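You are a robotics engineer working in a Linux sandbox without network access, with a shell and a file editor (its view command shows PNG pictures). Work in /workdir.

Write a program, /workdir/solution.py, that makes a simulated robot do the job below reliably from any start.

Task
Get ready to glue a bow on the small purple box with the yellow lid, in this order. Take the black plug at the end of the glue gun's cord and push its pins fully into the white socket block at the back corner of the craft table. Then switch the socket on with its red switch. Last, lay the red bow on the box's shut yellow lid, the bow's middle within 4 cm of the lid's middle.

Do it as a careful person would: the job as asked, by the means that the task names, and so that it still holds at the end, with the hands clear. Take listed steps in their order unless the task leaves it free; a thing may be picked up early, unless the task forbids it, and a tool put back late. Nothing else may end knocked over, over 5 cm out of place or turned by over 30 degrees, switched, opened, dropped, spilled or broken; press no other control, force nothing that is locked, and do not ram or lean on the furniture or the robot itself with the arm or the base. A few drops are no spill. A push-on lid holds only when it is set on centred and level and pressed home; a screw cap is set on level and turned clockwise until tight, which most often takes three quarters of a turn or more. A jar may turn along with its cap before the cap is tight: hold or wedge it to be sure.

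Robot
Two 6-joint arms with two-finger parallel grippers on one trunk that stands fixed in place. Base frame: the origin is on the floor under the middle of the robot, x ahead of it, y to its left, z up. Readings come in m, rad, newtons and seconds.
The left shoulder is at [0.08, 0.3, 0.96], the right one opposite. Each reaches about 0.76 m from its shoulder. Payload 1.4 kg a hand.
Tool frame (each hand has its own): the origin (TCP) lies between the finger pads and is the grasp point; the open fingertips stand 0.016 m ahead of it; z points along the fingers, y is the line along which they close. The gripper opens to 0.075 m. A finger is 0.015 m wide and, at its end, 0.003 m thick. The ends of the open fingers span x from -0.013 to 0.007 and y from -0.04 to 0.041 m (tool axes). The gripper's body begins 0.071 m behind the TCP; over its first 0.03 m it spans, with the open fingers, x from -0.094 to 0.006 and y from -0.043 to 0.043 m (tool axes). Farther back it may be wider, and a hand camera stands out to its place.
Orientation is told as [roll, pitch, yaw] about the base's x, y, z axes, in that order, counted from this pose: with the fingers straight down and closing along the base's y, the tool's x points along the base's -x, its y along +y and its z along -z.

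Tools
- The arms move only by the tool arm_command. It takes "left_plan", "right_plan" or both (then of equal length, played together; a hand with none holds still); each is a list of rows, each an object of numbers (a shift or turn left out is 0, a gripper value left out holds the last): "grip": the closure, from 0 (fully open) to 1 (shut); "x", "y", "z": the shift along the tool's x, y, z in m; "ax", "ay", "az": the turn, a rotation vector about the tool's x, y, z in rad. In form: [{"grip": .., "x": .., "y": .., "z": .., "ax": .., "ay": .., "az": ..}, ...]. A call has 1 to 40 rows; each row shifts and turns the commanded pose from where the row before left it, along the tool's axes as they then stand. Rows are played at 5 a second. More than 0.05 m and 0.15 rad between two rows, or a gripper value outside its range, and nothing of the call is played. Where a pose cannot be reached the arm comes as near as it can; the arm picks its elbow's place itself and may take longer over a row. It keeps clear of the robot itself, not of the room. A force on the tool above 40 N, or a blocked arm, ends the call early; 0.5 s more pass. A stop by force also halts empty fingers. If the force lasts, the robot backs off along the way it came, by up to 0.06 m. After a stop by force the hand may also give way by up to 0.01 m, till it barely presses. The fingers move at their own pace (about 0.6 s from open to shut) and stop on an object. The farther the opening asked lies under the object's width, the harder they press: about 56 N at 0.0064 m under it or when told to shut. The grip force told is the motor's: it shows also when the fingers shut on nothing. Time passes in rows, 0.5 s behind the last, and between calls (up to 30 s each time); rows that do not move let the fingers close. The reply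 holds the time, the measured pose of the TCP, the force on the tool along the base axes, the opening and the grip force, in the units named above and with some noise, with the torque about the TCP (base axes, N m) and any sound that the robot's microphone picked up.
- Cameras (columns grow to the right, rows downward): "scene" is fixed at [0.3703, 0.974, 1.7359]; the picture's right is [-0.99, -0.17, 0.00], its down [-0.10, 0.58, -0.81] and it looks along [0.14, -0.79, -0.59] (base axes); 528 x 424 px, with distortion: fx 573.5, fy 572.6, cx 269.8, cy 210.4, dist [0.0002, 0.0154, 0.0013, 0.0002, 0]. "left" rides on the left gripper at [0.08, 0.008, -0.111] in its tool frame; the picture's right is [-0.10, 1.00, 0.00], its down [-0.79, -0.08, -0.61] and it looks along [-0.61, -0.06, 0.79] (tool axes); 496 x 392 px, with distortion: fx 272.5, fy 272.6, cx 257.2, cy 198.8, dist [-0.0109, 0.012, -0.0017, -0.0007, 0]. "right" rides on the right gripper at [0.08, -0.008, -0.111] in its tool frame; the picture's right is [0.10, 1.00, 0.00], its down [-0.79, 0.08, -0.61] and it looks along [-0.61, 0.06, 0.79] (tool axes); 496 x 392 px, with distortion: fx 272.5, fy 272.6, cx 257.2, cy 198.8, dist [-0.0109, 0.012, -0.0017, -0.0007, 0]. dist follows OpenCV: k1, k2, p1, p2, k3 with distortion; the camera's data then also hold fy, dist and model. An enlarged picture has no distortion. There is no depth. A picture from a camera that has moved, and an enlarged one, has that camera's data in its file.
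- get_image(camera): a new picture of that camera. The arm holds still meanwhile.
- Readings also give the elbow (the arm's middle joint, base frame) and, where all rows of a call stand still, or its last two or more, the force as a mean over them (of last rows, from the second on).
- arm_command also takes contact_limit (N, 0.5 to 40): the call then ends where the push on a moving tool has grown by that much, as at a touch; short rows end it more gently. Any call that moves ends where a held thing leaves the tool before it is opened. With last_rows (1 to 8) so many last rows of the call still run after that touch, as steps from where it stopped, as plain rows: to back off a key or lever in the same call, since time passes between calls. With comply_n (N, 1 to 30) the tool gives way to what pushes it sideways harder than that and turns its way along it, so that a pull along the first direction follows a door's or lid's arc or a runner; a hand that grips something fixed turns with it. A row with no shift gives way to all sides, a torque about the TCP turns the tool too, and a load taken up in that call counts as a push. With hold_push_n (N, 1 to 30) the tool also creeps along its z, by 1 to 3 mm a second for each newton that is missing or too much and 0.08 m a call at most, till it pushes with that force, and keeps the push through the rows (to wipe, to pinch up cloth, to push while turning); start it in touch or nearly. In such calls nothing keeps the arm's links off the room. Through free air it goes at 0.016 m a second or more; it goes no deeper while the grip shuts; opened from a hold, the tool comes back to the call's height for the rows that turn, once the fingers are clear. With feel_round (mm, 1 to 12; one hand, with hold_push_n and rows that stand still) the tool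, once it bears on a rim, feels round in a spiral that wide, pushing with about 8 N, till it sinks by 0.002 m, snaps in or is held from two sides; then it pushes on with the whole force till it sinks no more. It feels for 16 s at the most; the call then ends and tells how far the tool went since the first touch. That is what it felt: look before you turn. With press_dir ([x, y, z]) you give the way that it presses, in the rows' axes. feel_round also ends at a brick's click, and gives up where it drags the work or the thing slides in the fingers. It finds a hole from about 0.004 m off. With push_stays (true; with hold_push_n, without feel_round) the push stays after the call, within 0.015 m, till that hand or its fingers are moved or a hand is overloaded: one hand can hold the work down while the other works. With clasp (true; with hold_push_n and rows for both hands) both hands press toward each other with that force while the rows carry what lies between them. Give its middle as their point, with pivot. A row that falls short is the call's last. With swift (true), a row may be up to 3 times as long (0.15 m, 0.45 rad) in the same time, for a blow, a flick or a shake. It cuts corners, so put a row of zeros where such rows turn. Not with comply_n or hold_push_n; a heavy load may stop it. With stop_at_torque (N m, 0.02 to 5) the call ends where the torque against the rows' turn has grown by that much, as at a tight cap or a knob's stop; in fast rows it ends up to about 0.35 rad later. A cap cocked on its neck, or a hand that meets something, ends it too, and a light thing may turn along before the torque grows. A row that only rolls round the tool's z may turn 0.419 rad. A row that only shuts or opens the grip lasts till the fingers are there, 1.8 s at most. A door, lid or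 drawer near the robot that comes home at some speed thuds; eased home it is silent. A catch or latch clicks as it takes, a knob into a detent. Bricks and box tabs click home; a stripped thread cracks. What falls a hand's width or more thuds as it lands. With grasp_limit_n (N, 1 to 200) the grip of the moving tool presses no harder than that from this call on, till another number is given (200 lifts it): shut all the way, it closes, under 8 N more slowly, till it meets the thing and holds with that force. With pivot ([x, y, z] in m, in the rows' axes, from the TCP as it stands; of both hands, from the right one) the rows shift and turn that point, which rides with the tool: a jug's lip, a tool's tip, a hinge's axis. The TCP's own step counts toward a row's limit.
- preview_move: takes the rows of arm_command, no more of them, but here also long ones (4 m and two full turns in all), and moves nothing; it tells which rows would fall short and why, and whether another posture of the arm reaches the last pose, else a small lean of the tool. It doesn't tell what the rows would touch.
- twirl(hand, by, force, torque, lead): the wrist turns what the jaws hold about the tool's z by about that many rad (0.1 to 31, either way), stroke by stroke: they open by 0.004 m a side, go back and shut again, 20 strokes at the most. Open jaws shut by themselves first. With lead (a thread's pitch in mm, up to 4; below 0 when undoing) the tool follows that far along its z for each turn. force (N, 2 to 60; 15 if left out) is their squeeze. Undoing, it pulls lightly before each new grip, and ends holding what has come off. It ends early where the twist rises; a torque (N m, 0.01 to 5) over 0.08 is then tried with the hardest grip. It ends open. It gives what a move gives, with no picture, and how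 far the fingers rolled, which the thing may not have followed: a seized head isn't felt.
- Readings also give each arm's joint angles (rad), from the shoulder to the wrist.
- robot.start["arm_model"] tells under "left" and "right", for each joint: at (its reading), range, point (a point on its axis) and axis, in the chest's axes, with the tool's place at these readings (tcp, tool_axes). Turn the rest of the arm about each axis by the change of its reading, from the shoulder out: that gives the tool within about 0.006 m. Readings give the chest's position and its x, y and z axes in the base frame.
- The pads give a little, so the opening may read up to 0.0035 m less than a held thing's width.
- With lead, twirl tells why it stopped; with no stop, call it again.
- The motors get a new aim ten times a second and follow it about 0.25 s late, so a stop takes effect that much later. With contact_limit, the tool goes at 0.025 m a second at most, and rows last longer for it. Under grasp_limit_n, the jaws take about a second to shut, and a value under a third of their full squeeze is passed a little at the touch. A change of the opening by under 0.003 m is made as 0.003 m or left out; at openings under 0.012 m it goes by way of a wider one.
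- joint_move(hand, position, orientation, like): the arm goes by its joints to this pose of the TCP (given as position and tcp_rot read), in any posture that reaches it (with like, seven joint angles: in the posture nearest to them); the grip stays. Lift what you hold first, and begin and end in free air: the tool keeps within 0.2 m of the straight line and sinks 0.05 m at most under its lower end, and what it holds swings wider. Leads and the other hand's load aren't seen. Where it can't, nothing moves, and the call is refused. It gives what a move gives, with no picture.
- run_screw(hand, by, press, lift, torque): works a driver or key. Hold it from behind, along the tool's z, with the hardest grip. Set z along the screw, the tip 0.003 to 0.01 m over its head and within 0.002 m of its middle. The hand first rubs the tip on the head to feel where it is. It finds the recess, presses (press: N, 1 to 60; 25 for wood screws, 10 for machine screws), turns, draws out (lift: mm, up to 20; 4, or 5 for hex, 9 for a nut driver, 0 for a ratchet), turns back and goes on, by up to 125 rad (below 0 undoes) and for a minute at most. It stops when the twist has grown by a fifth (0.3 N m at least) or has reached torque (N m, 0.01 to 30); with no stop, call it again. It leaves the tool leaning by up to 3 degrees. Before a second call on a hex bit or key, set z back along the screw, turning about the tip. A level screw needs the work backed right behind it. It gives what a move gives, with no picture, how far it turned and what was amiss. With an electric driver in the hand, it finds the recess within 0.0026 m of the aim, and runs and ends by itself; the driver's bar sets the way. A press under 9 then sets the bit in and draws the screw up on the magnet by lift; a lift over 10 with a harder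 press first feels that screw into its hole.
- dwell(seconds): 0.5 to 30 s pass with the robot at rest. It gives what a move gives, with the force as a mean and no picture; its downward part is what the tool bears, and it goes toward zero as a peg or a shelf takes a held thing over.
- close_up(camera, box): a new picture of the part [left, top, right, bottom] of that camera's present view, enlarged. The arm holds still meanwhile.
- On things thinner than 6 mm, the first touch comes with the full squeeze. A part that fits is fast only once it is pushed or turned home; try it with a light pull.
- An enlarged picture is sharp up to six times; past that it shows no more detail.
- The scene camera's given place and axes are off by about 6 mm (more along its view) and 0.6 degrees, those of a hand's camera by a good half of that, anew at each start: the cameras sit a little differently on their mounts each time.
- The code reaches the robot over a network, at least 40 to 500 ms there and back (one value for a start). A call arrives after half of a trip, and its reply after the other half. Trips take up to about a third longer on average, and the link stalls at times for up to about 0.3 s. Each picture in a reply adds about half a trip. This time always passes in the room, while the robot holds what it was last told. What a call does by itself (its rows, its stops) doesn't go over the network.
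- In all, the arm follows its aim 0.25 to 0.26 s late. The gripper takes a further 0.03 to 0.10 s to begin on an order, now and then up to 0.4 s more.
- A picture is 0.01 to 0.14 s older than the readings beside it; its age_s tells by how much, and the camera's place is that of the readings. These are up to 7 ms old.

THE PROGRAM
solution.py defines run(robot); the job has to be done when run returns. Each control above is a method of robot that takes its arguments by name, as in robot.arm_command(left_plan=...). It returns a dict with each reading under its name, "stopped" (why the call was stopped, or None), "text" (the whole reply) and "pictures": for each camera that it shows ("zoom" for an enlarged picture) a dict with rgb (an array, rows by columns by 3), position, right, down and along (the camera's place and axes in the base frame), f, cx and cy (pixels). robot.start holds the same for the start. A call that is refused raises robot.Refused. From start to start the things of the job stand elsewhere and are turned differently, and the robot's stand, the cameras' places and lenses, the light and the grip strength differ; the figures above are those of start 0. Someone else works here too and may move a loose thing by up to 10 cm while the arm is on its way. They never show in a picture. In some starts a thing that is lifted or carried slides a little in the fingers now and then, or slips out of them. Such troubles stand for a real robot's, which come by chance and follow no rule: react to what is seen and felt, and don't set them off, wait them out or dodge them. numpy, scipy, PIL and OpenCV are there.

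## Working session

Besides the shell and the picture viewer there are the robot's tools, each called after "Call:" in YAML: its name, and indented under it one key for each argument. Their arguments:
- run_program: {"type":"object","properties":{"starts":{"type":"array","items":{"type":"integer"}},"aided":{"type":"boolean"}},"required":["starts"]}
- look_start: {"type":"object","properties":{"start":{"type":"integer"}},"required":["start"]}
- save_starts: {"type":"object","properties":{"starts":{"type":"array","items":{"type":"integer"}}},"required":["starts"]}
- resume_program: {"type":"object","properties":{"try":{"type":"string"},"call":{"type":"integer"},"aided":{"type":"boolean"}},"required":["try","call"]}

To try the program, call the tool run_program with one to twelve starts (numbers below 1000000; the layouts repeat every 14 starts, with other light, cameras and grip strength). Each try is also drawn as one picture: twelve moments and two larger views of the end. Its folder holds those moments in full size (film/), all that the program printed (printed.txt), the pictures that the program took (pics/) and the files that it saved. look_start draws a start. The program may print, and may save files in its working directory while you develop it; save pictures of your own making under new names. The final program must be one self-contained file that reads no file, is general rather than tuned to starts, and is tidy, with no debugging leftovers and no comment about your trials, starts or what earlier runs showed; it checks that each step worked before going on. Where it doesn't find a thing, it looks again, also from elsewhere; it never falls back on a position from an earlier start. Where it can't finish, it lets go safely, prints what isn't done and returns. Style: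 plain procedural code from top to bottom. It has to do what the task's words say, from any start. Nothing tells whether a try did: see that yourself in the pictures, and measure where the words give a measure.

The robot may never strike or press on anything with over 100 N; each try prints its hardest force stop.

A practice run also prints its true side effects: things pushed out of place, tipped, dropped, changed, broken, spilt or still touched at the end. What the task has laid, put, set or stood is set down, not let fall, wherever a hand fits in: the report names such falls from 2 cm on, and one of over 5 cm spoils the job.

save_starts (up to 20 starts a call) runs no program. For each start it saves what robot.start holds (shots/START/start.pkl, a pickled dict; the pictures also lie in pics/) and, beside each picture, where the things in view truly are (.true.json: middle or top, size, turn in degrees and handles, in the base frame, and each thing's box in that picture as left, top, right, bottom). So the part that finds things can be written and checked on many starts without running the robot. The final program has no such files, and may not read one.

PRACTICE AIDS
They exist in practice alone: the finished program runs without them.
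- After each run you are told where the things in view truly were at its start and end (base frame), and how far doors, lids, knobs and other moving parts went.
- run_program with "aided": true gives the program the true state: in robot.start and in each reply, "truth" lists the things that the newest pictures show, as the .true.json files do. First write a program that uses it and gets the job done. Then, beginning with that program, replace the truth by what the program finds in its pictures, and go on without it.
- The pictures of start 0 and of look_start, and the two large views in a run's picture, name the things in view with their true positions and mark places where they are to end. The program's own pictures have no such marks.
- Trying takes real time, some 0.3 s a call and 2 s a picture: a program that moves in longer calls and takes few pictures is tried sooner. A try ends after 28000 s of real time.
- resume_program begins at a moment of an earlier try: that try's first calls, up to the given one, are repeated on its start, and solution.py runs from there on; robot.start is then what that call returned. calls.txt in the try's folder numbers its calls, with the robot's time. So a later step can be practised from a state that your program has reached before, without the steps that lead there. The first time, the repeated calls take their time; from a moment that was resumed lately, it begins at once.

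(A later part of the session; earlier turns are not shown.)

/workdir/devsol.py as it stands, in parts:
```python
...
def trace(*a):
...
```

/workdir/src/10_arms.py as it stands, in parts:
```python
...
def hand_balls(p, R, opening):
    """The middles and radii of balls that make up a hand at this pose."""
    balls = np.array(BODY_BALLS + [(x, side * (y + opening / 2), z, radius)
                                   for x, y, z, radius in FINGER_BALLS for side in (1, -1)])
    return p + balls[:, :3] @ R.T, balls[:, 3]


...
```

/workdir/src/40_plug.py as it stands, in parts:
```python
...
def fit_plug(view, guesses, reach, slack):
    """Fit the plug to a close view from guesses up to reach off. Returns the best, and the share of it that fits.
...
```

Call:
run_program:
  starts: [77,71,74,78,81,82,76,79]
  aided: true

```text
start 77: the program ran to its end; ended at 208 s after 144 calls; force stops 0; side effects: none; picture: runs/021_start77/film.png
truly, at the start (base frame, m): glue gun plug middle [0.535, 0.14, 0.841], turned 154.0 degrees; table socket middle [0.68, 0.4, 0.791], turned -90.0 degrees; socket switch middle [0.68, 0.332, 0.803], turned to -11.0 degrees (shut -11.0, open 11.0); bow middle [0.426, -0.27, 0.825], turned -45.0 degrees; keepsake box middle [0.624, -0.43, 0.882], turned -82.0 degrees; ink pad middle [0.415, -0.15, 0.827], turned -93.0 degrees; glue gun cord middle [0.335, 0.409, 0.775]; keepsake box drawer middle [0.606, -0.433, 0.842], slid to 0.0 (shut 0.0, open 0.095); hot glue stick middle [0.54, 0.52, 0.867], slid to 0.0 (shut 0.0, open 0.049); keepsake box lid middle [0.62, -0.431, 0.948], turned to -0.0 degrees (shut 0.0, open 110.0); stick-on gem middle [0.545, -0.08, 0.825], turned -90.0 degrees; top craft chest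 drawer middle [0.502, -0.13, 0.697], slid to 0.0 (shut 0.0, open 0.353); backing card middle [0.545, -0.057, 0.82], turned -90.0 degrees; stick-on gem middle [0.545, -0.035, 0.825], turned -90.0 degrees; glue gun middle [0.54, 0.604, 0.815], turned 90.0 degrees; dial middle [0.72, -0.18, 0.868], turned to 0.0 degrees (shut 0.0, open 355.0)
truly, at the end (base frame, m): glue gun plug middle [0.68, 0.4, 0.805], turned 90.0 degrees; table socket middle [0.68, 0.4, 0.791], turned -90.0 degrees; socket switch middle [0.68, 0.332, 0.803], turned to 11.0 degrees (shut -11.0, open 11.0); bow middle [0.626, -0.437, 0.956], turned -34.0 degrees; keepsake box middle [0.624, -0.43, 0.882], turned -82.0 degrees; keepsake box lid middle [0.62, -0.43, 0.948], turned to -0.0 degrees (shut 0.0, open 110.0); ink pad middle [0.415, -0.15, 0.827], turned -93.0 degrees; hot glue stick middle [0.54, 0.52, 0.867], slid to 0.0 (shut 0.0, open 0.049); glue gun cord middle [0.45, 0.471, 0.766]; keepsake box drawer middle [0.606, -0.432, 0.842], slid to 0.0 (shut 0.0, open 0.095); rubber stamp middle [0.42, -0.05, 0.851], turned -82.0 degrees; glue gun middle [0.54, 0.604, 0.815], turned 90.0 degrees; stick-on gem middle [0.545, -0.08, 0.825], turned -90.0 degrees; backing card middle [0.545, -0.057, 0.82], turned -90.0 degrees; alcohol bottle cap middle [0.31, 0.76, 0.863], turned -100.0 degrees
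truly, parts that move: socket switch turns from -11 (shut) to 11 (open) degrees: -11 at the start, -11 to 11 on the way, 11 at the end; keepsake box drawer slides from 0 (shut) to 95 (open) mm: 0 at the start, 0 to 0 on the way, 0 at the end; hot glue stick slides from 0 (shut) to 49 (open) mm: 0 at the start, 0 to 0 on the way, 0 at the end; keepsake box lid turns from 0 (shut) to 110 (open) degrees: -0 at the start, -0 to -0 on the way, -0 at the end; top craft chest drawer slides from 0 (shut) to 353 (open) mm: 0 at the start, 0 to 0 on the way, 0 at the end; dial turns from 0 (shut) to 355 (open) degrees: 0 at the start, 0 to 0 on the way, 0 at the end; small spray bottle trigger turns from 0 (shut) to 20 (open) degrees: -0 at the start, -0 to -0 on the way, -0 at the end
All done.

start 71: the program ran to its end; ended at 198 s after 160 calls; force stops 0; side effects: none; picture: runs/021_start71/film.png
truly, at the start (base frame, m): glue gun plug middle [0.454, 0.136, 0.841], turned -95.0 degrees; table socket middle [0.68, 0.35, 0.791], turned -90.0 degrees; socket switch middle [0.68, 0.282, 0.803], turned to -11.0 degrees (shut -11.0, open 11.0); bow middle [0.556, -0.231, 0.825], turned -18.0 degrees; keepsake box middle [0.54, -0.414, 0.882], turned -71.0 degrees; ink pad middle [0.415, -0.2, 0.827], turned -93.0 degrees; glue gun cord middle [0.274, 0.381, 0.774]; hot glue stick middle [0.54, 0.47, 0.867], slid to 0.0 (shut 0.0, open 0.049); rubber stamp middle [0.42, -0.1, 0.851], turned -82.0 degrees; keepsake box drawer middle [0.523, -0.42, 0.842], slid to 0.0 (shut 0.0, open 0.095); keepsake box lid middle [0.536, -0.415, 0.948], turned to -0.0 degrees (shut 0.0, open 110.0); glue gun middle [0.54, 0.554, 0.815], turned 90.0 degrees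; glue gun trigger middle [0.54, 0.547, 0.807], turned to -0.0 degrees (shut 0.0, open 24.0); top craft chest drawer middle [0.502, -0.18, 0.697], slid to 0.0 (shut 0.0, open 0.353); stick-on gem middle [0.545, -0.13, 0.825], turned -90.0 degrees; backing card middle [0.545, -0.107, 0.82], turned -90.0 degrees
truly, at the end (base frame, m): glue gun plug middle [0.68, 0.35, 0.805], turned -90.0 degrees; table socket middle [0.68, 0.35, 0.791], turned -90.0 degrees; socket switch middle [0.68, 0.282, 0.803], turned to 11.0 degrees (shut -11.0, open 11.0); bow middle [0.531, -0.412, 0.956], turned -27.0 degrees; keepsake box middle [0.544, -0.409, 0.882], turned -71.0 degrees; keepsake box lid middle [0.541, -0.41, 0.948], turned to -0.0 degrees (shut 0.0, open 110.0); ink pad middle [0.415, -0.2, 0.827], turned -93.0 degrees; keepsake box drawer middle [0.527, -0.415, 0.842], slid to 0.0004 (shut 0.0, open 0.095); glue gun cord middle [0.363, 0.425, 0.768]; hot glue stick middle [0.54, 0.47, 0.867], slid to 0.0 (shut 0.0, open 0.049); rubber stamp middle [0.42, -0.1, 0.851], turned -82.0 degrees; glue gun middle [0.54, 0.554, 0.815], turned 90.0 degrees; glue gun trigger middle [0.54, 0.547, 0.807], turned to -0.0 degrees (shut 0.0, open 24.0); stick-on gem middle [0.545, -0.13, 0.825], turned -90.0 degrees; backing card middle [0.545, -0.107, 0.82], turned -90.0 degrees; stick-on gem middle [0.545, -0.085, 0.825], turned -90.0 degrees
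truly, parts that move: socket switch turns from -11 (shut) to 11 (open) degrees: -11 at the start, -11 to 11 on the way, 11 at the end; hot glue stick slides from 0 (shut) to 49 (open) mm: 0 at the start, 0 to 0 on the way, 0 at the end; keepsake box drawer slides from 0 (shut) to 95 (open) mm: 0 at the start, 0 to 0.4 on the way, 0.4 at the end; keepsake box lid turns from 0 (shut) to 110 (open) degrees: -0 at the start, -0 to -0 on the way, -0 at the end; glue gun trigger turns from 0 (shut) to 24 (open) degrees: -0 at the start, -0 to -0 on the way, -0 at the end; top craft chest drawer slides from 0 (shut) to 353 (open) mm: 0 at the start, 0 to 0 on the way, 0 at the end; dial turns from 0 (shut) to 355 (open) degrees: 0 at the start, 0 to 0 on the way, 0 at the end
All done.

start 74: the program ran to its end; ended at 206 s after 156 calls; force stops 1, the hardest at 40 N; side effects: none; picture: runs/021_start74/film.png
truly, at the start (base frame, m): glue gun plug middle [0.479, 0.118, 0.841], turned 74.0 degrees; table socket middle [0.68, 0.4, 0.791], turned -90.0 degrees; socket switch middle [0.68, 0.332, 0.803], turned to -11.0 degrees (shut -11.0, open 11.0); bow middle [0.621, -0.223, 0.825], turned -55.0 degrees; keepsake box middle [0.499, -0.423, 0.882], turned -98.0 degrees; glue gun cord middle [0.35, 0.386, 0.778]; ink pad middle [0.415, -0.15, 0.827], turned -93.0 degrees; keepsake box drawer middle [0.481, -0.42, 0.842], slid to 0.0 (shut 0.0, open 0.095); keepsake box lid middle [0.495, -0.422, 0.948], turned to -0.0 degrees (shut 0.0, open 110.0); hot glue stick middle [0.54, 0.52, 0.867], slid to 0.0 (shut 0.0, open 0.049); rubber stamp middle [0.42, -0.05, 0.851], turned -82.0 degrees; glue gun middle [0.54, 0.604, 0.815], turned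 90.0 degrees; top craft chest drawer middle [0.502, -0.13, 0.697], slid to 0.0 (shut 0.0, open 0.353); backing card middle [0.545, -0.057, 0.82], turned -90.0 degrees; bead jar middle [0.72, 0.17, 0.866], turned -90.0 degrees; bead jar lid middle [0.72, 0.17, 0.909], turned -90.0 degrees
truly, at the end (base frame, m): glue gun plug middle [0.68, 0.4, 0.805], turned 90.0 degrees; table socket middle [0.68, 0.4, 0.791], turned -90.0 degrees; socket switch middle [0.68, 0.332, 0.803], turned to 11.0 degrees (shut -11.0, open 11.0); bow middle [0.512, -0.434, 0.956], turned -50.0 degrees; keepsake box middle [0.503, -0.421, 0.882], turned -99.0 degrees; keepsake box lid middle [0.499, -0.42, 0.948], turned to -0.0 degrees (shut 0.0, open 110.0); keepsake box drawer middle [0.485, -0.418, 0.842], slid to 0.0002 (shut 0.0, open 0.095); ink pad middle [0.415, -0.15, 0.827], turned -93.0 degrees; hot glue stick middle [0.54, 0.52, 0.867], slid to 0.0 (shut 0.0, open 0.049); glue gun cord middle [0.429, 0.469, 0.768]; rubber stamp middle [0.42, -0.05, 0.851], turned -82.0 degrees; glue gun middle [0.54, 0.604, 0.815], turned 90.0 degrees; stick-on gem middle [0.545, -0.08, 0.825], turned -90.0 degrees; backing card middle [0.545, -0.057, 0.82], turned -90.0 degrees
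truly, parts that move: socket switch turns from -11 (shut) to 11 (open) degrees: -11 at the start, -11 to 11 on the way, 11 at the end; keepsake box drawer slides from 0 (shut) to 95 (open) mm: 0 at the start, 0 to 0.2 on the way, 0.2 at the end; keepsake box lid turns from 0 (shut) to 110 (open) degrees: -0 at the start, -0 to -0 on the way, -0 at the end; hot glue stick slides from 0 (shut) to 49 (open) mm: 0 at the start, 0 to 0 on the way, 0 at the end; top craft chest drawer slides from 0 (shut) to 353 (open) mm: 0 at the start, 0 to 0 on the way, 0 at the end; small spray bottle trigger turns from 0 (shut) to 20 (open) degrees: -0 at the start, -0 to -0 on the way, -0 at the end; dial turns from 0 (shut) to 355 (open) degrees: 0 at the start, 0 to 0 on the way, 0 at the end
All done.

start 78: the program ran to its end; ended at 218 s after 142 calls; force stops 0; side effects: none; picture: runs/021_start78/film.png
truly, at the start (base frame, m): glue gun plug middle [0.424, 0.13, 0.841], turned -133.0 degrees; table socket middle [0.68, 0.35, 0.791], turned -90.0 degrees; socket switch middle [0.68, 0.282, 0.803], turned to -11.0 degrees (shut -11.0, open 11.0); bow middle [0.636, -0.24, 0.825], turned -74.0 degrees; keepsake box middle [0.502, -0.421, 0.882], turned -98.0 degrees; ink pad middle [0.415, -0.2, 0.827], turned -93.0 degrees; glue gun cord middle [0.275, 0.386, 0.772]; keepsake box drawer middle [0.484, -0.419, 0.842], slid to 0.0 (shut 0.0, open 0.095); hot glue stick middle [0.54, 0.47, 0.867], slid to 0.0 (shut 0.0, open 0.049); rubber stamp middle [0.42, -0.1, 0.851], turned -82.0 degrees; keepsake box lid middle [0.498, -0.42, 0.948], turned to -0.0 degrees (shut 0.0, open 110.0); glue gun middle [0.54, 0.554, 0.815], turned 90.0 degrees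; glue gun trigger middle [0.54, 0.547, 0.807], turned to -0.0 degrees (shut 0.0, open 24.0); top craft chest drawer middle [0.502, -0.18, 0.697], slid to 0.0 (shut 0.0, open 0.353); stick-on gem middle [0.545, -0.13, 0.825], turned -90.0 degrees; backing card middle [0.545, -0.107, 0.82], turned -90.0 degrees
truly, at the end (base frame, m): glue gun plug middle [0.68, 0.35, 0.805], turned -90.0 degrees; table socket middle [0.68, 0.35, 0.791], turned -90.0 degrees; socket switch middle [0.68, 0.282, 0.803], turned to 11.0 degrees (shut -11.0, open 11.0); bow middle [0.505, -0.424, 0.956], turned -52.0 degrees; keepsake box middle [0.505, -0.423, 0.882], turned -98.0 degrees; keepsake box lid middle [0.501, -0.422, 0.948], turned to -0.0 degrees (shut 0.0, open 110.0); keepsake box drawer middle [0.487, -0.42, 0.842], slid to 0.0 (shut 0.0, open 0.095); ink pad middle [0.415, -0.2, 0.827], turned -93.0 degrees; glue gun cord middle [0.358, 0.418, 0.767]; hot glue stick middle [0.54, 0.47, 0.867], slid to 0.0 (shut 0.0, open 0.049); rubber stamp middle [0.42, -0.1, 0.851], turned -82.0 degrees; glue gun middle [0.54, 0.554, 0.815], turned 90.0 degrees; glue gun trigger middle [0.54, 0.547, 0.807], turned to -0.0 degrees (shut 0.0, open 24.0); stick-on gem middle [0.545, -0.13, 0.825], turned -90.0 degrees; backing card middle [0.545, -0.107, 0.82], turned -90.0 degrees; stick-on gem middle [0.545, -0.085, 0.825], turned -90.0 degrees
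truly, parts that move: socket switch turns from -11 (shut) to 11 (open) degrees: -11 at the start, -11 to 11 on the way, 11 at the end; keepsake box drawer slides from 0 (shut) to 95 (open) mm: 0 at the start, 0 to 0 on the way, 0 at the end; hot glue stick slides from 0 (shut) to 49 (open) mm: 0 at the start, 0 to 0 on the way, 0 at the end; keepsake box lid turns from 0 (shut) to 110 (open) degrees: -0 at the start, -0 to -0 on the way, -0 at the end; glue gun trigger turns from 0 (shut) to 24 (open) degrees: -0 at the start, -0 to -0 on the way, -0 at the end; top craft chest drawer slides from 0 (shut) to 353 (open) mm: 0 at the start, 0 to 0 on the way, 0 at the end; small spray bottle trigger turns from 0 (shut) to 20 (open) degrees: -0 at the start, -0 to -0 on the way, -0 at the end; dial turns from 0 (shut) to 355 (open) degrees: 0 at the start, 0 to 0 on the way, 0 at the end
All done.

start 81: the program ran to its end; ended at 161 s after 136 calls; force stops 0; side effects: none; picture: runs/021_start81/film.png
truly, at the start (base frame, m): glue gun plug middle [0.537, 0.111, 0.841], turned 43.0 degrees; table socket middle [0.63, 0.35, 0.791], turned -90.0 degrees; socket switch middle [0.63, 0.282, 0.803], turned to -11.0 degrees (shut -11.0, open 11.0); bow middle [0.537, -0.234, 0.825], turned -78.0 degrees; keepsake box middle [0.501, -0.416, 0.882], turned 112.0 degrees; ink pad middle [0.365, -0.2, 0.827], turned -93.0 degrees; rubber stamp middle [0.37, -0.1, 0.851], turned -82.0 degrees; stick-on gem middle [0.495, -0.13, 0.825], turned -90.0 degrees; glue gun cord middle [0.314, 0.202, 0.788]; backing card middle [0.495, -0.107, 0.82], turned -90.0 degrees; stick-on gem middle [0.495, -0.085, 0.825], turned -90.0 degrees; hot glue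 stick middle [0.49, 0.47, 0.867], slid to 0.0 (shut 0.0, open 0.049); top craft chest drawer middle [0.452, -0.18, 0.697], slid to 0.0 (shut 0.0, open 0.353); keepsake box drawer middle [0.518, -0.409, 0.842], slid to 0.0 (shut 0.0, open 0.095); keepsake box lid middle [0.505, -0.415, 0.948], turned to -0.0 degrees (shut 0.0, open 110.0); glue gun middle [0.49, 0.554, 0.815], turned 90.0 degrees
truly, at the end (base frame, m): glue gun plug middle [0.63, 0.35, 0.805], turned 90.0 degrees; table socket middle [0.63, 0.35, 0.791], turned -90.0 degrees; socket switch middle [0.63, 0.282, 0.803], turned to 11.0 degrees (shut -11.0, open 11.0); bow middle [0.503, -0.417, 0.956], turned -23.0 degrees; keepsake box middle [0.501, -0.416, 0.882], turned 112.0 degrees; keepsake box lid middle [0.505, -0.415, 0.948], turned to -0.0 degrees (shut 0.0, open 110.0); ink pad middle [0.365, -0.2, 0.827], turned -93.0 degrees; glue gun cord middle [0.391, 0.29, 0.795]; keepsake box drawer middle [0.518, -0.409, 0.842], slid to 0.0 (shut 0.0, open 0.095); rubber stamp middle [0.37, -0.1, 0.851], turned -82.0 degrees; stick-on gem middle [0.495, -0.13, 0.825], turned -90.0 degrees; backing card middle [0.495, -0.107, 0.82], turned -90.0 degrees; stick-on gem middle [0.495, -0.085, 0.825], turned -90.0 degrees; dial middle [0.67, -0.23, 0.868], turned to 0.0 degrees (shut 0.0, open 355.0); top craft chest drawer middle [0.452, -0.18, 0.697], slid to 0.0 (shut 0.0, open 0.353); kitchen timer middle [0.67, -0.23, 0.837], turned -90.0 degrees
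truly, parts that move: socket switch turns from -11 (shut) to 11 (open) degrees: -11 at the start, -11 to 11 on the way, 11 at the end; hot glue stick slides from 0 (shut) to 49 (open) mm: 0 at the start, 0 to 0 on the way, 0 at the end; top craft chest drawer slides from 0 (shut) to 353 (open) mm: 0 at the start, 0 to 0 on the way, 0 at the end; keepsake box drawer slides from 0 (shut) to 95 (open) mm: 0 at the start, 0 to 0 on the way, 0 at the end; keepsake box lid turns from 0 (shut) to 110 (open) degrees: -0 at the start, -0 to -0 on the way, -0 at the end; small spray bottle trigger turns from 0 (shut) to 20 (open) degrees: -0 at the start, -0 to -0 on the way, -0 at the end; dial turns from 0 (shut) to 355 (open) degrees: 0 at the start, 0 to 0 on the way, 0 at the end
All done.

start 82: the program ran to its end; ended at 196 s after 155 calls; force stops 0; side effects: none; picture: runs/021_start82/film.png
truly, at the start (base frame, m): glue gun plug middle [0.49, 0.012, 0.841], turned -162.0 degrees; table socket middle [0.63, 0.35, 0.791], turned -90.0 degrees; socket switch middle [0.63, 0.282, 0.803], turned to -11.0 degrees (shut -11.0, open 11.0); bow middle [0.525, -0.239, 0.825], turned 102.0 degrees; keepsake box middle [0.493, -0.4, 0.882], turned 5.0 degrees; ink pad middle [0.365, -0.2, 0.827], turned -93.0 degrees; rubber stamp middle [0.37, -0.1, 0.851], turned -82.0 degrees; stick-on gem middle [0.495, -0.13, 0.825], turned -90.0 degrees; glue gun cord middle [0.276, 0.338, 0.778]; backing card middle [0.495, -0.107, 0.82], turned -90.0 degrees; stick-on gem middle [0.495, -0.085, 0.825], turned -90.0 degrees; hot glue stick middle [0.49, 0.47, 0.867], slid to 0.0 (shut 0.0, open 0.049); top craft chest drawer middle [0.452, -0.18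, 0.697], slid to 0.0 (shut 0.0, open 0.353); keepsake box lid middle [0.493, -0.404, 0.948], turned to -0.0 degrees (shut 0.0, open 110.0); glue gun middle [0.49, 0.554, 0.815], turned 90.0 degrees; sponge middle [0.62, -0.12, 0.836]
truly, at the end (base frame, m): glue gun plug middle [0.63, 0.35, 0.805], turned -90.0 degrees; table socket middle [0.63, 0.35, 0.791], turned -90.0 degrees; socket switch middle [0.63, 0.282, 0.803], turned to 11.0 degrees (shut -11.0, open 11.0); bow middle [0.497, -0.402, 0.956], turned 169.0 degrees; keepsake box middle [0.493, -0.399, 0.882], turned 5.0 degrees; keepsake box lid middle [0.494, -0.403, 0.948], turned to -0.0 degrees (shut 0.0, open 110.0); hot glue stick middle [0.49, 0.47, 0.867], slid to 0.0 (shut 0.0, open 0.049); ink pad middle [0.365, -0.2, 0.827], turned -93.0 degrees; glue gun cord middle [0.288, 0.401, 0.768]; glue gun middle [0.49, 0.554, 0.815], turned 90.0 degrees; rubber stamp middle [0.37, -0.1, 0.851], turned -82.0 degrees; glue gun trigger middle [0.49, 0.547, 0.807], turned to -0.0 degrees (shut 0.0, open 24.0); stick-on gem middle [0.495, -0.13, 0.825], turned -90.0 degrees; backing card middle [0.495, -0.107, 0.82], turned -90.0 degrees; stick-on gem middle [0.495, -0.085, 0.825], turned -90.0 degrees; dial middle [0.67, -0.23, 0.868], turned to 0.0 degrees (shut 0.0, open 355.0)
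truly, parts that move: socket switch turns from -11 (shut) to 11 (open) degrees: -11 at the start, -11 to 11 on the way, 11 at the end; hot glue stick slides from 0 (shut) to 49 (open) mm: 0 at the start, 0 to 0 on the way, 0 at the end; top craft chest drawer slides from 0 (shut) to 353 (open) mm: 0 at the start, 0 to 0 on the way, 0 at the end; keepsake box lid turns from 0 (shut) to 110 (open) degrees: -0 at the start, -0 to -0 on the way, -0 at the end; glue gun trigger turns from 0 (shut) to 24 (open) degrees: -0 at the start, -0 to -0 on the way, -0 at the end; small spray bottle trigger turns from 0 (shut) to 20 (open) degrees: -0 at the start, -0 to -0 on the way, -0 at the end; dial turns from 0 (shut) to 355 (open) degrees: 0 at the start, 0 to 0 on the way, 0 at the end
All done.

start 76: the program ran to its end; ended at 145 s after 123 calls; force stops 0; side effects: none; picture: runs/021_start76/film.png
truly, at the start (base frame, m): glue gun plug middle [0.431, 0.054, 0.841], turned -124.0 degrees; table socket middle [0.58, 0.35, 0.791], turned -90.0 degrees; socket switch middle [0.58, 0.282, 0.803], turned to -11.0 degrees (shut -11.0, open 11.0); bow middle [0.397, -0.238, 0.825], turned 121.0 degrees; keepsake box middle [0.411, -0.443, 0.882], turned 170.0 degrees; keepsake box drawer middle [0.414, -0.425, 0.842], slid to 0.0 (shut 0.0, open 0.095); ink pad middle [0.315, -0.2, 0.827], turned -93.0 degrees; keepsake box lid middle [0.412, -0.439, 0.948], turned to -0.0 degrees (shut 0.0, open 110.0); hot glue stick middle [0.44, 0.47, 0.867], slid to 0.0 (shut 0.0, open 0.049); stick-on gem middle [0.445, -0.13, 0.825], turned -90.0 degrees; backing card middle [0.445, -0.107, 0.82], turned -90.0 degrees; top craft chest drawer middle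 [0.402, -0.18, 0.697], slid to 0.0 (shut 0.0, open 0.353); rubber stamp middle [0.32, -0.1, 0.851], turned -82.0 degrees; glue gun cord middle [0.217, 0.35, 0.776]; stick-on gem middle [0.445, -0.085, 0.825], turned -90.0 degrees; dial middle [0.62, -0.23, 0.868], turned to 0.0 degrees (shut 0.0, open 355.0)
truly, at the end (base frame, m): glue gun plug middle [0.58, 0.35, 0.805], turned -90.0 degrees; table socket middle [0.58, 0.35, 0.791], turned -90.0 degrees; socket switch middle [0.58, 0.282, 0.803], turned to 11.0 degrees (shut -11.0, open 11.0); bow middle [0.412, -0.446, 0.956], turned 156.0 degrees; keepsake box middle [0.41, -0.447, 0.882], turned 171.0 degrees; keepsake box lid middle [0.41, -0.444, 0.948], turned to -0.0 degrees (shut 0.0, open 110.0); hot glue stick middle [0.44, 0.47, 0.867], slid to 0.0 (shut 0.0, open 0.049); keepsake box drawer middle [0.413, -0.43, 0.842], slid to 0.0 (shut 0.0, open 0.095); ink pad middle [0.315, -0.2, 0.827], turned -93.0 degrees; glue gun cord middle [0.251, 0.414, 0.768]; glue gun middle [0.44, 0.554, 0.815], turned 90.0 degrees; rubber stamp middle [0.32, -0.1, 0.851], turned -82.0 degrees; stick-on gem middle [0.445, -0.13, 0.825], turned -90.0 degrees; backing card middle [0.445, -0.107, 0.82], turned -90.0 degrees; dial middle [0.62, -0.23, 0.868], turned to 0.0 degrees (shut 0.0, open 355.0); stick-on gem middle [0.445, -0.085, 0.825], turned -90.0 degrees
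truly, parts that move: socket switch turns from -11 (shut) to 11 (open) degrees: -11 at the start, -11 to 11 on the way, 11 at the end; keepsake box drawer slides from 0 (shut) to 95 (open) mm: 0 at the start, 0 to 0 on the way, 0 at the end; keepsake box lid turns from 0 (shut) to 110 (open) degrees: -0 at the start, -0 to -0 on the way, -0 at the end; hot glue stick slides from 0 (shut) to 49 (open) mm: 0 at the start, 0 to 0 on the way, 0 at the end; top craft chest drawer slides from 0 (shut) to 353 (open) mm: 0 at the start, 0 to 0 on the way, 0 at the end; dial turns from 0 (shut) to 355 (open) degrees: 0 at the start, 0 to 0 on the way, 0 at the end; small spray bottle trigger turns from 0 (shut) to 20 (open) degrees: -0 at the start, -0 to -0 on the way, -0 at the end
All done.

start 79: the program ran to its end; ended at 210 s after 130 calls; force stops 0; side effects: none; picture: runs/021_start79/film.png
truly, at the start (base frame, m): glue gun plug middle [0.425, 0.114, 0.841], turned 54.0 degrees; table socket middle [0.63, 0.35, 0.791], turned -90.0 degrees; socket switch middle [0.63, 0.282, 0.803], turned to -11.0 degrees (shut -11.0, open 11.0); bow middle [0.479, -0.18, 0.825], turned -8.0 degrees; keepsake box middle [0.471, -0.418, 0.882], turned -15.0 degrees; ink pad middle [0.365, -0.2, 0.827], turned -93.0 degrees; rubber stamp middle [0.37, -0.1, 0.851], turned -82.0 degrees; glue gun cord middle [0.304, 0.347, 0.777]; stick-on gem middle [0.495, -0.13, 0.825], turned -90.0 degrees; backing card middle [0.495, -0.107, 0.82], turned -90.0 degrees; stick-on gem middle [0.495, -0.085, 0.825], turned -90.0 degrees; hot glue stick middle [0.49, 0.47, 0.867], slid to 0.0 (shut 0.0, open 0.049); top craft chest drawer middle [0.452, -0.18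, 0.697], slid to 0.0 (shut 0.0, open 0.353); keepsake box lid middle [0.47, -0.422, 0.948], turned to -0.0 degrees (shut 0.0, open 110.0); glue gun middle [0.49, 0.554, 0.815], turned 90.0 degrees; sponge middle [0.62, -0.12, 0.836]
truly, at the end (base frame, m): glue gun plug middle [0.63, 0.35, 0.805], turned 90.0 degrees; table socket middle [0.63, 0.35, 0.791], turned -90.0 degrees; socket switch middle [0.63, 0.282, 0.803], turned to 11.0 degrees (shut -11.0, open 11.0); bow middle [0.471, -0.417, 0.956], turned -18.0 degrees; keepsake box middle [0.472, -0.417, 0.882], turned -15.0 degrees; keepsake box lid middle [0.471, -0.42, 0.948], turned to -0.0 degrees (shut 0.0, open 110.0); hot glue stick middle [0.49, 0.47, 0.867], slid to 0.0 (shut 0.0, open 0.049); ink pad middle [0.365, -0.2, 0.827], turned -93.0 degrees; glue gun cord middle [0.376, 0.419, 0.769]; glue gun middle [0.49, 0.554, 0.815], turned 90.0 degrees; rubber stamp middle [0.37, -0.1, 0.851], turned -82.0 degrees; stick-on gem middle [0.498, -0.132, 0.825], turned -89.0 degrees; backing card middle [0.498, -0.109, 0.82], turned -89.0 degrees; stick-on gem middle [0.497, -0.087, 0.825], turned -89.0 degrees; dial middle [0.67, -0.23, 0.868], turned to 0.0 degrees (shut 0.0, open 355.0); paint bottle middle [0.648, -0.225, 1.336], turned -90.0 degrees
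truly, parts that move: socket switch turns from -11 (shut) to 11 (open) degrees: -11 at the start, -11 to 11 on the way, 11 at the end; hot glue stick slides from 0 (shut) to 49 (open) mm: 0 at the start, 0 to 0 on the way, 0 at the end; top craft chest drawer slides from 0 (shut) to 353 (open) mm: 0 at the start, 0 to 0 on the way, 0 at the end; keepsake box lid turns from 0 (shut) to 110 (open) degrees: -0 at the start, -0 to -0 on the way, -0 at the end; dial turns from 0 (shut) to 355 (open) degrees: 0 at the start, 0 to 0 on the way, 0 at the end
All done.
```

```bash
cd /workdir
cat > summ.py <<'EOF'
import sys,glob,re
for f in sorted(glob.glob(f'runs/{sys.argv[1]}_*/trace.txt')):
    L=open(f).read().split('\n'); c=lambda k: sum(1 for l in L if re.match(r'#\d+ +'+k,l))
    held=[float(l.split()[2]) for l in L if re.match(r'#\d+ held',l)]
    ch=[l.split(None,2)[2][:24] for l in L if re.match(r'#\d+ choice',l)]
    sp=[l.split()[3][:4] for l in L if re.match(r'#\d+ see_plug',l)]
    tips=[l for l in L if re.match(r'#\d+ tips',l)]
    laid=[l.split(None,2)[2] for l in L if re.match(r'#\d+ laid',l)]
    print(f[5:-10],'see',sp,ch,'grasp',c('grasp'),'tips',len(tips),'held',min(held,default=0),'tilt',tips and tips[-1].split('tilt')[-1][:3],'pressed',c('pressed'),'insock',c('in socket'),'rocker',c('rocker'),'bowgrasp',c('bow grasp'),'bowerr',c('bow error'),'lid',c('lid'),'stops',[ (l.split()[0],l.split()[2][0],'B' if 'blocked' in l else 'F' if 'force' in l else l[-60:]) for l in L if re.match(r'#\d+ stop',l)],laid[-1:],[l.split("'")[1][7:] for l in L if 'heard' in l])
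EOF
python3 summ.py 021; grep -h "tips" runs/021_start71/trace.txt | cut -c1-110
```

```text
021_start71 see ['0.51', '0.51', '0.96', '0.92'] ['0 42 None'] grasp 6 tips 12 held 0.71 tilt  2  pressed 2 insock 1 rocker 2 bowgrasp 1 bowerr 4 lid 6 stops [('#64', 'l', 'B'), ('#65', 'l', 'B')] ['[-13.0 -1.2 7.0] True'] ['snap', 'click']
021_start74 see ['0.36', '0.36', '0.41', '0.41', '0.13', '0.39', '0.93', '0.79', '0.79'] ['180 42 None'] grasp 3 tips 10 held 0.7 tilt  1  pressed 1 insock 1 rocker 2 bowgrasp 1 bowerr 5 lid 4 stops [('#58', 'l', 'F')] ['[7.0 -13.2 7.0] True'] ['snap', 'click']
021_start76 see ['0.92', '0.92'] ['0 36 None'] grasp 3 tips 9 held 0.7 tilt  2  pressed 2 insock 1 rocker 2 bowgrasp 1 bowerr 3 lid 4 stops [('#49', 'l', 'B'), ('#50', 'l', 'B')] ['[-2.0 0.4 7.0] True'] ['snap', 'click']
021_start77 see ['0.96', '0.93'] ['180 45 None'] grasp 7 tips 11 held 0.73 tilt  1  pressed 2 insock 1 rocker 2 bowgrasp 1 bowerr 4 lid 4 stops [('#62', 'l', 'B'), ('#63', 'l', 'B')] ['[1.7 -6.4 7.0] True'] ['snap', 'click']
021_start78 see ['0.45', '0.45', '0.67', '0.89', '0.92'] ['0 42 None'] grasp 6 tips 10 held 0.69 tilt  2  pressed 1 insock 1 rocker 2 bowgrasp 1 bowerr 4 lid 4 stops [('#58', 'l', 'B')] ['[0.3 -1.9 7.0] True'] ['snap', 'click']
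021_start79 see ['0.94', '0.94'] ['180 36 None'] grasp 5 tips 10 held 0.73 tilt  1  pressed 2 insock 1 rocker 2 bowgrasp 1 bowerr 3 lid 4 stops [('#56', 'l', 'B'), ('#57', 'l', 'B')] ['[-6.8 3.1 7.0] True'] ['snap', 'click']
021_start81 see ['0.32', '0.62', '0.08', '0.19', '0.92', '0.96'] ['180 36 None'] grasp 6 tips 10 held 0.75 tilt  1  pressed 1 insock 1 rocker 2 bowgrasp 1 bowerr 3 lid 4 stops [('#66', 'l', 'B')] ['[-3.6 -0.2 7.0] True'] ['snap', 'click']
021_start82 see ['0.93', '0.90'] ['0 36 None'] grasp 5 tips 14 held 0.65 tilt  1  pressed 1 insock 1 rocker 2 bowgrasp 1 bowerr 4 lid 4 stops [('#64', 'l', 'B')] ['[-0.9 1.2 7.0] True'] ['snap', 'click']
#41 tips [-3.6 -5.4 50.2] [-0.599 0.624 0.152] true [-3 -5 50.5] yaw -90 tilt 2 lag [-3.4 15.8 -29.0 9.5 -4.6 
#43 tips [-3.3 -2.1 16.4] [-0.1 1.3 -0.4] true [-3 -2 16.5] yaw -91 tilt 3 lag [-5.2 6.4 20.2 -27.7 -1.5 -4.8]
#45 tips [-3.5 -0.4 4.8] [-0.1 1.2 -0.4] true [-3 0 5.5] yaw -91 tilt 3 lag [-4.8 7.2 -3.8 -8.9 -1.0 -2.6]
#47 tips [-3.6 -0.4 4.9] [-0.2 1.3 -0.5] true [-3 0 5.5] yaw -91 tilt 3 lag [-4.3 4.9 3.9 -22.7 1.4 0.3]
#49 tips [-0.7 0.2 4.8] [-0.222 0.534 -0.223] true [-1 0 5.5] yaw -90 tilt 2 lag [-2.9 4.4 2.9 -17.1 3.9 1.4]
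#51 tips [-0.897 0.930 0.976] [0.072 0.511 -0.052] true [-1 1 1.5] yaw -90 tilt 2 lag [-3.1 4.9 -3.8 -8.2 2.6 
#53 tips [-0.769 0.912 -0.064] [-0.016 0.465 -0.137] true [-1 1 0.5] yaw -90 tilt 2 lag [-1.8 8.4 -4.1 -10.7 3
#55 tips [0.123 1.033 0.038] [-0.083 0.240 -0.345] true [0 1 0.5] yaw -90 tilt 1 lag [-2.4 12.6 -5.7 -8.3 2.6 
#57 tips [1.193 1.111 -1.012] [-0.041 -0.018 -0.303] true [0 1 -0.5] yaw -90 tilt 1 lag [-0.8 13.8 -3.4 -7.7 4
#59 tips [2.0 0.5 -2.8] [-0.107 -0.363 -0.525] true [1 1 -1.5] yaw -90 tilt 1 lag [-1.5 12.0 0.8 -7.3 4.0 1.8]
#61 tips [0.8 -0.0 -4.2] [-0.271 0.039 -0.532] true [0 0 -3.5] yaw -90 tilt 1 lag [-1.2 9.6 7.3 -7.9 6.1 2.0]
#63 tips [1.8 -0.2 -13.8] [-0.263 0.605 -0.491] true [1 0 -12.5] yaw -90 tilt 2 lag [1.9 -23.8 16.6 -3.0 0.6 -
```

```bash
cd /workdir && wc -l src/*.py solution.py && cat build.py
```

```text
    79 src/00_head.py
   265 src/10_arms.py
   150 src/20_pics.py
   120 src/30_socket.py
   155 src/40_plug.py
   287 src/50_plugin.py
    33 src/60_switch.py
   224 src/70_bow.py
    27 src/90_run.py
    69 src/dev.py
  1409 solution.py
  2818 total
import sys,glob
src=''.join(open(f).read() for f in sorted(glob.glob('/workdir/src/[0-9]*.py')))
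if len(sys.argv)>1 and sys.argv[1]=='final':
    src=''.join(l for l in src.splitlines(True) if not l.rstrip().endswith('#D'))
else:
    src+=open('/workdir/src/dev.py').read()
    open('/workdir/devsol.py','w').write('OFFLINE=1\n'+src)
compile(src,'solution.py','exec')
open('/workdir/solution.py','w').write(src)
print(len(src.splitlines()),'lines')
```

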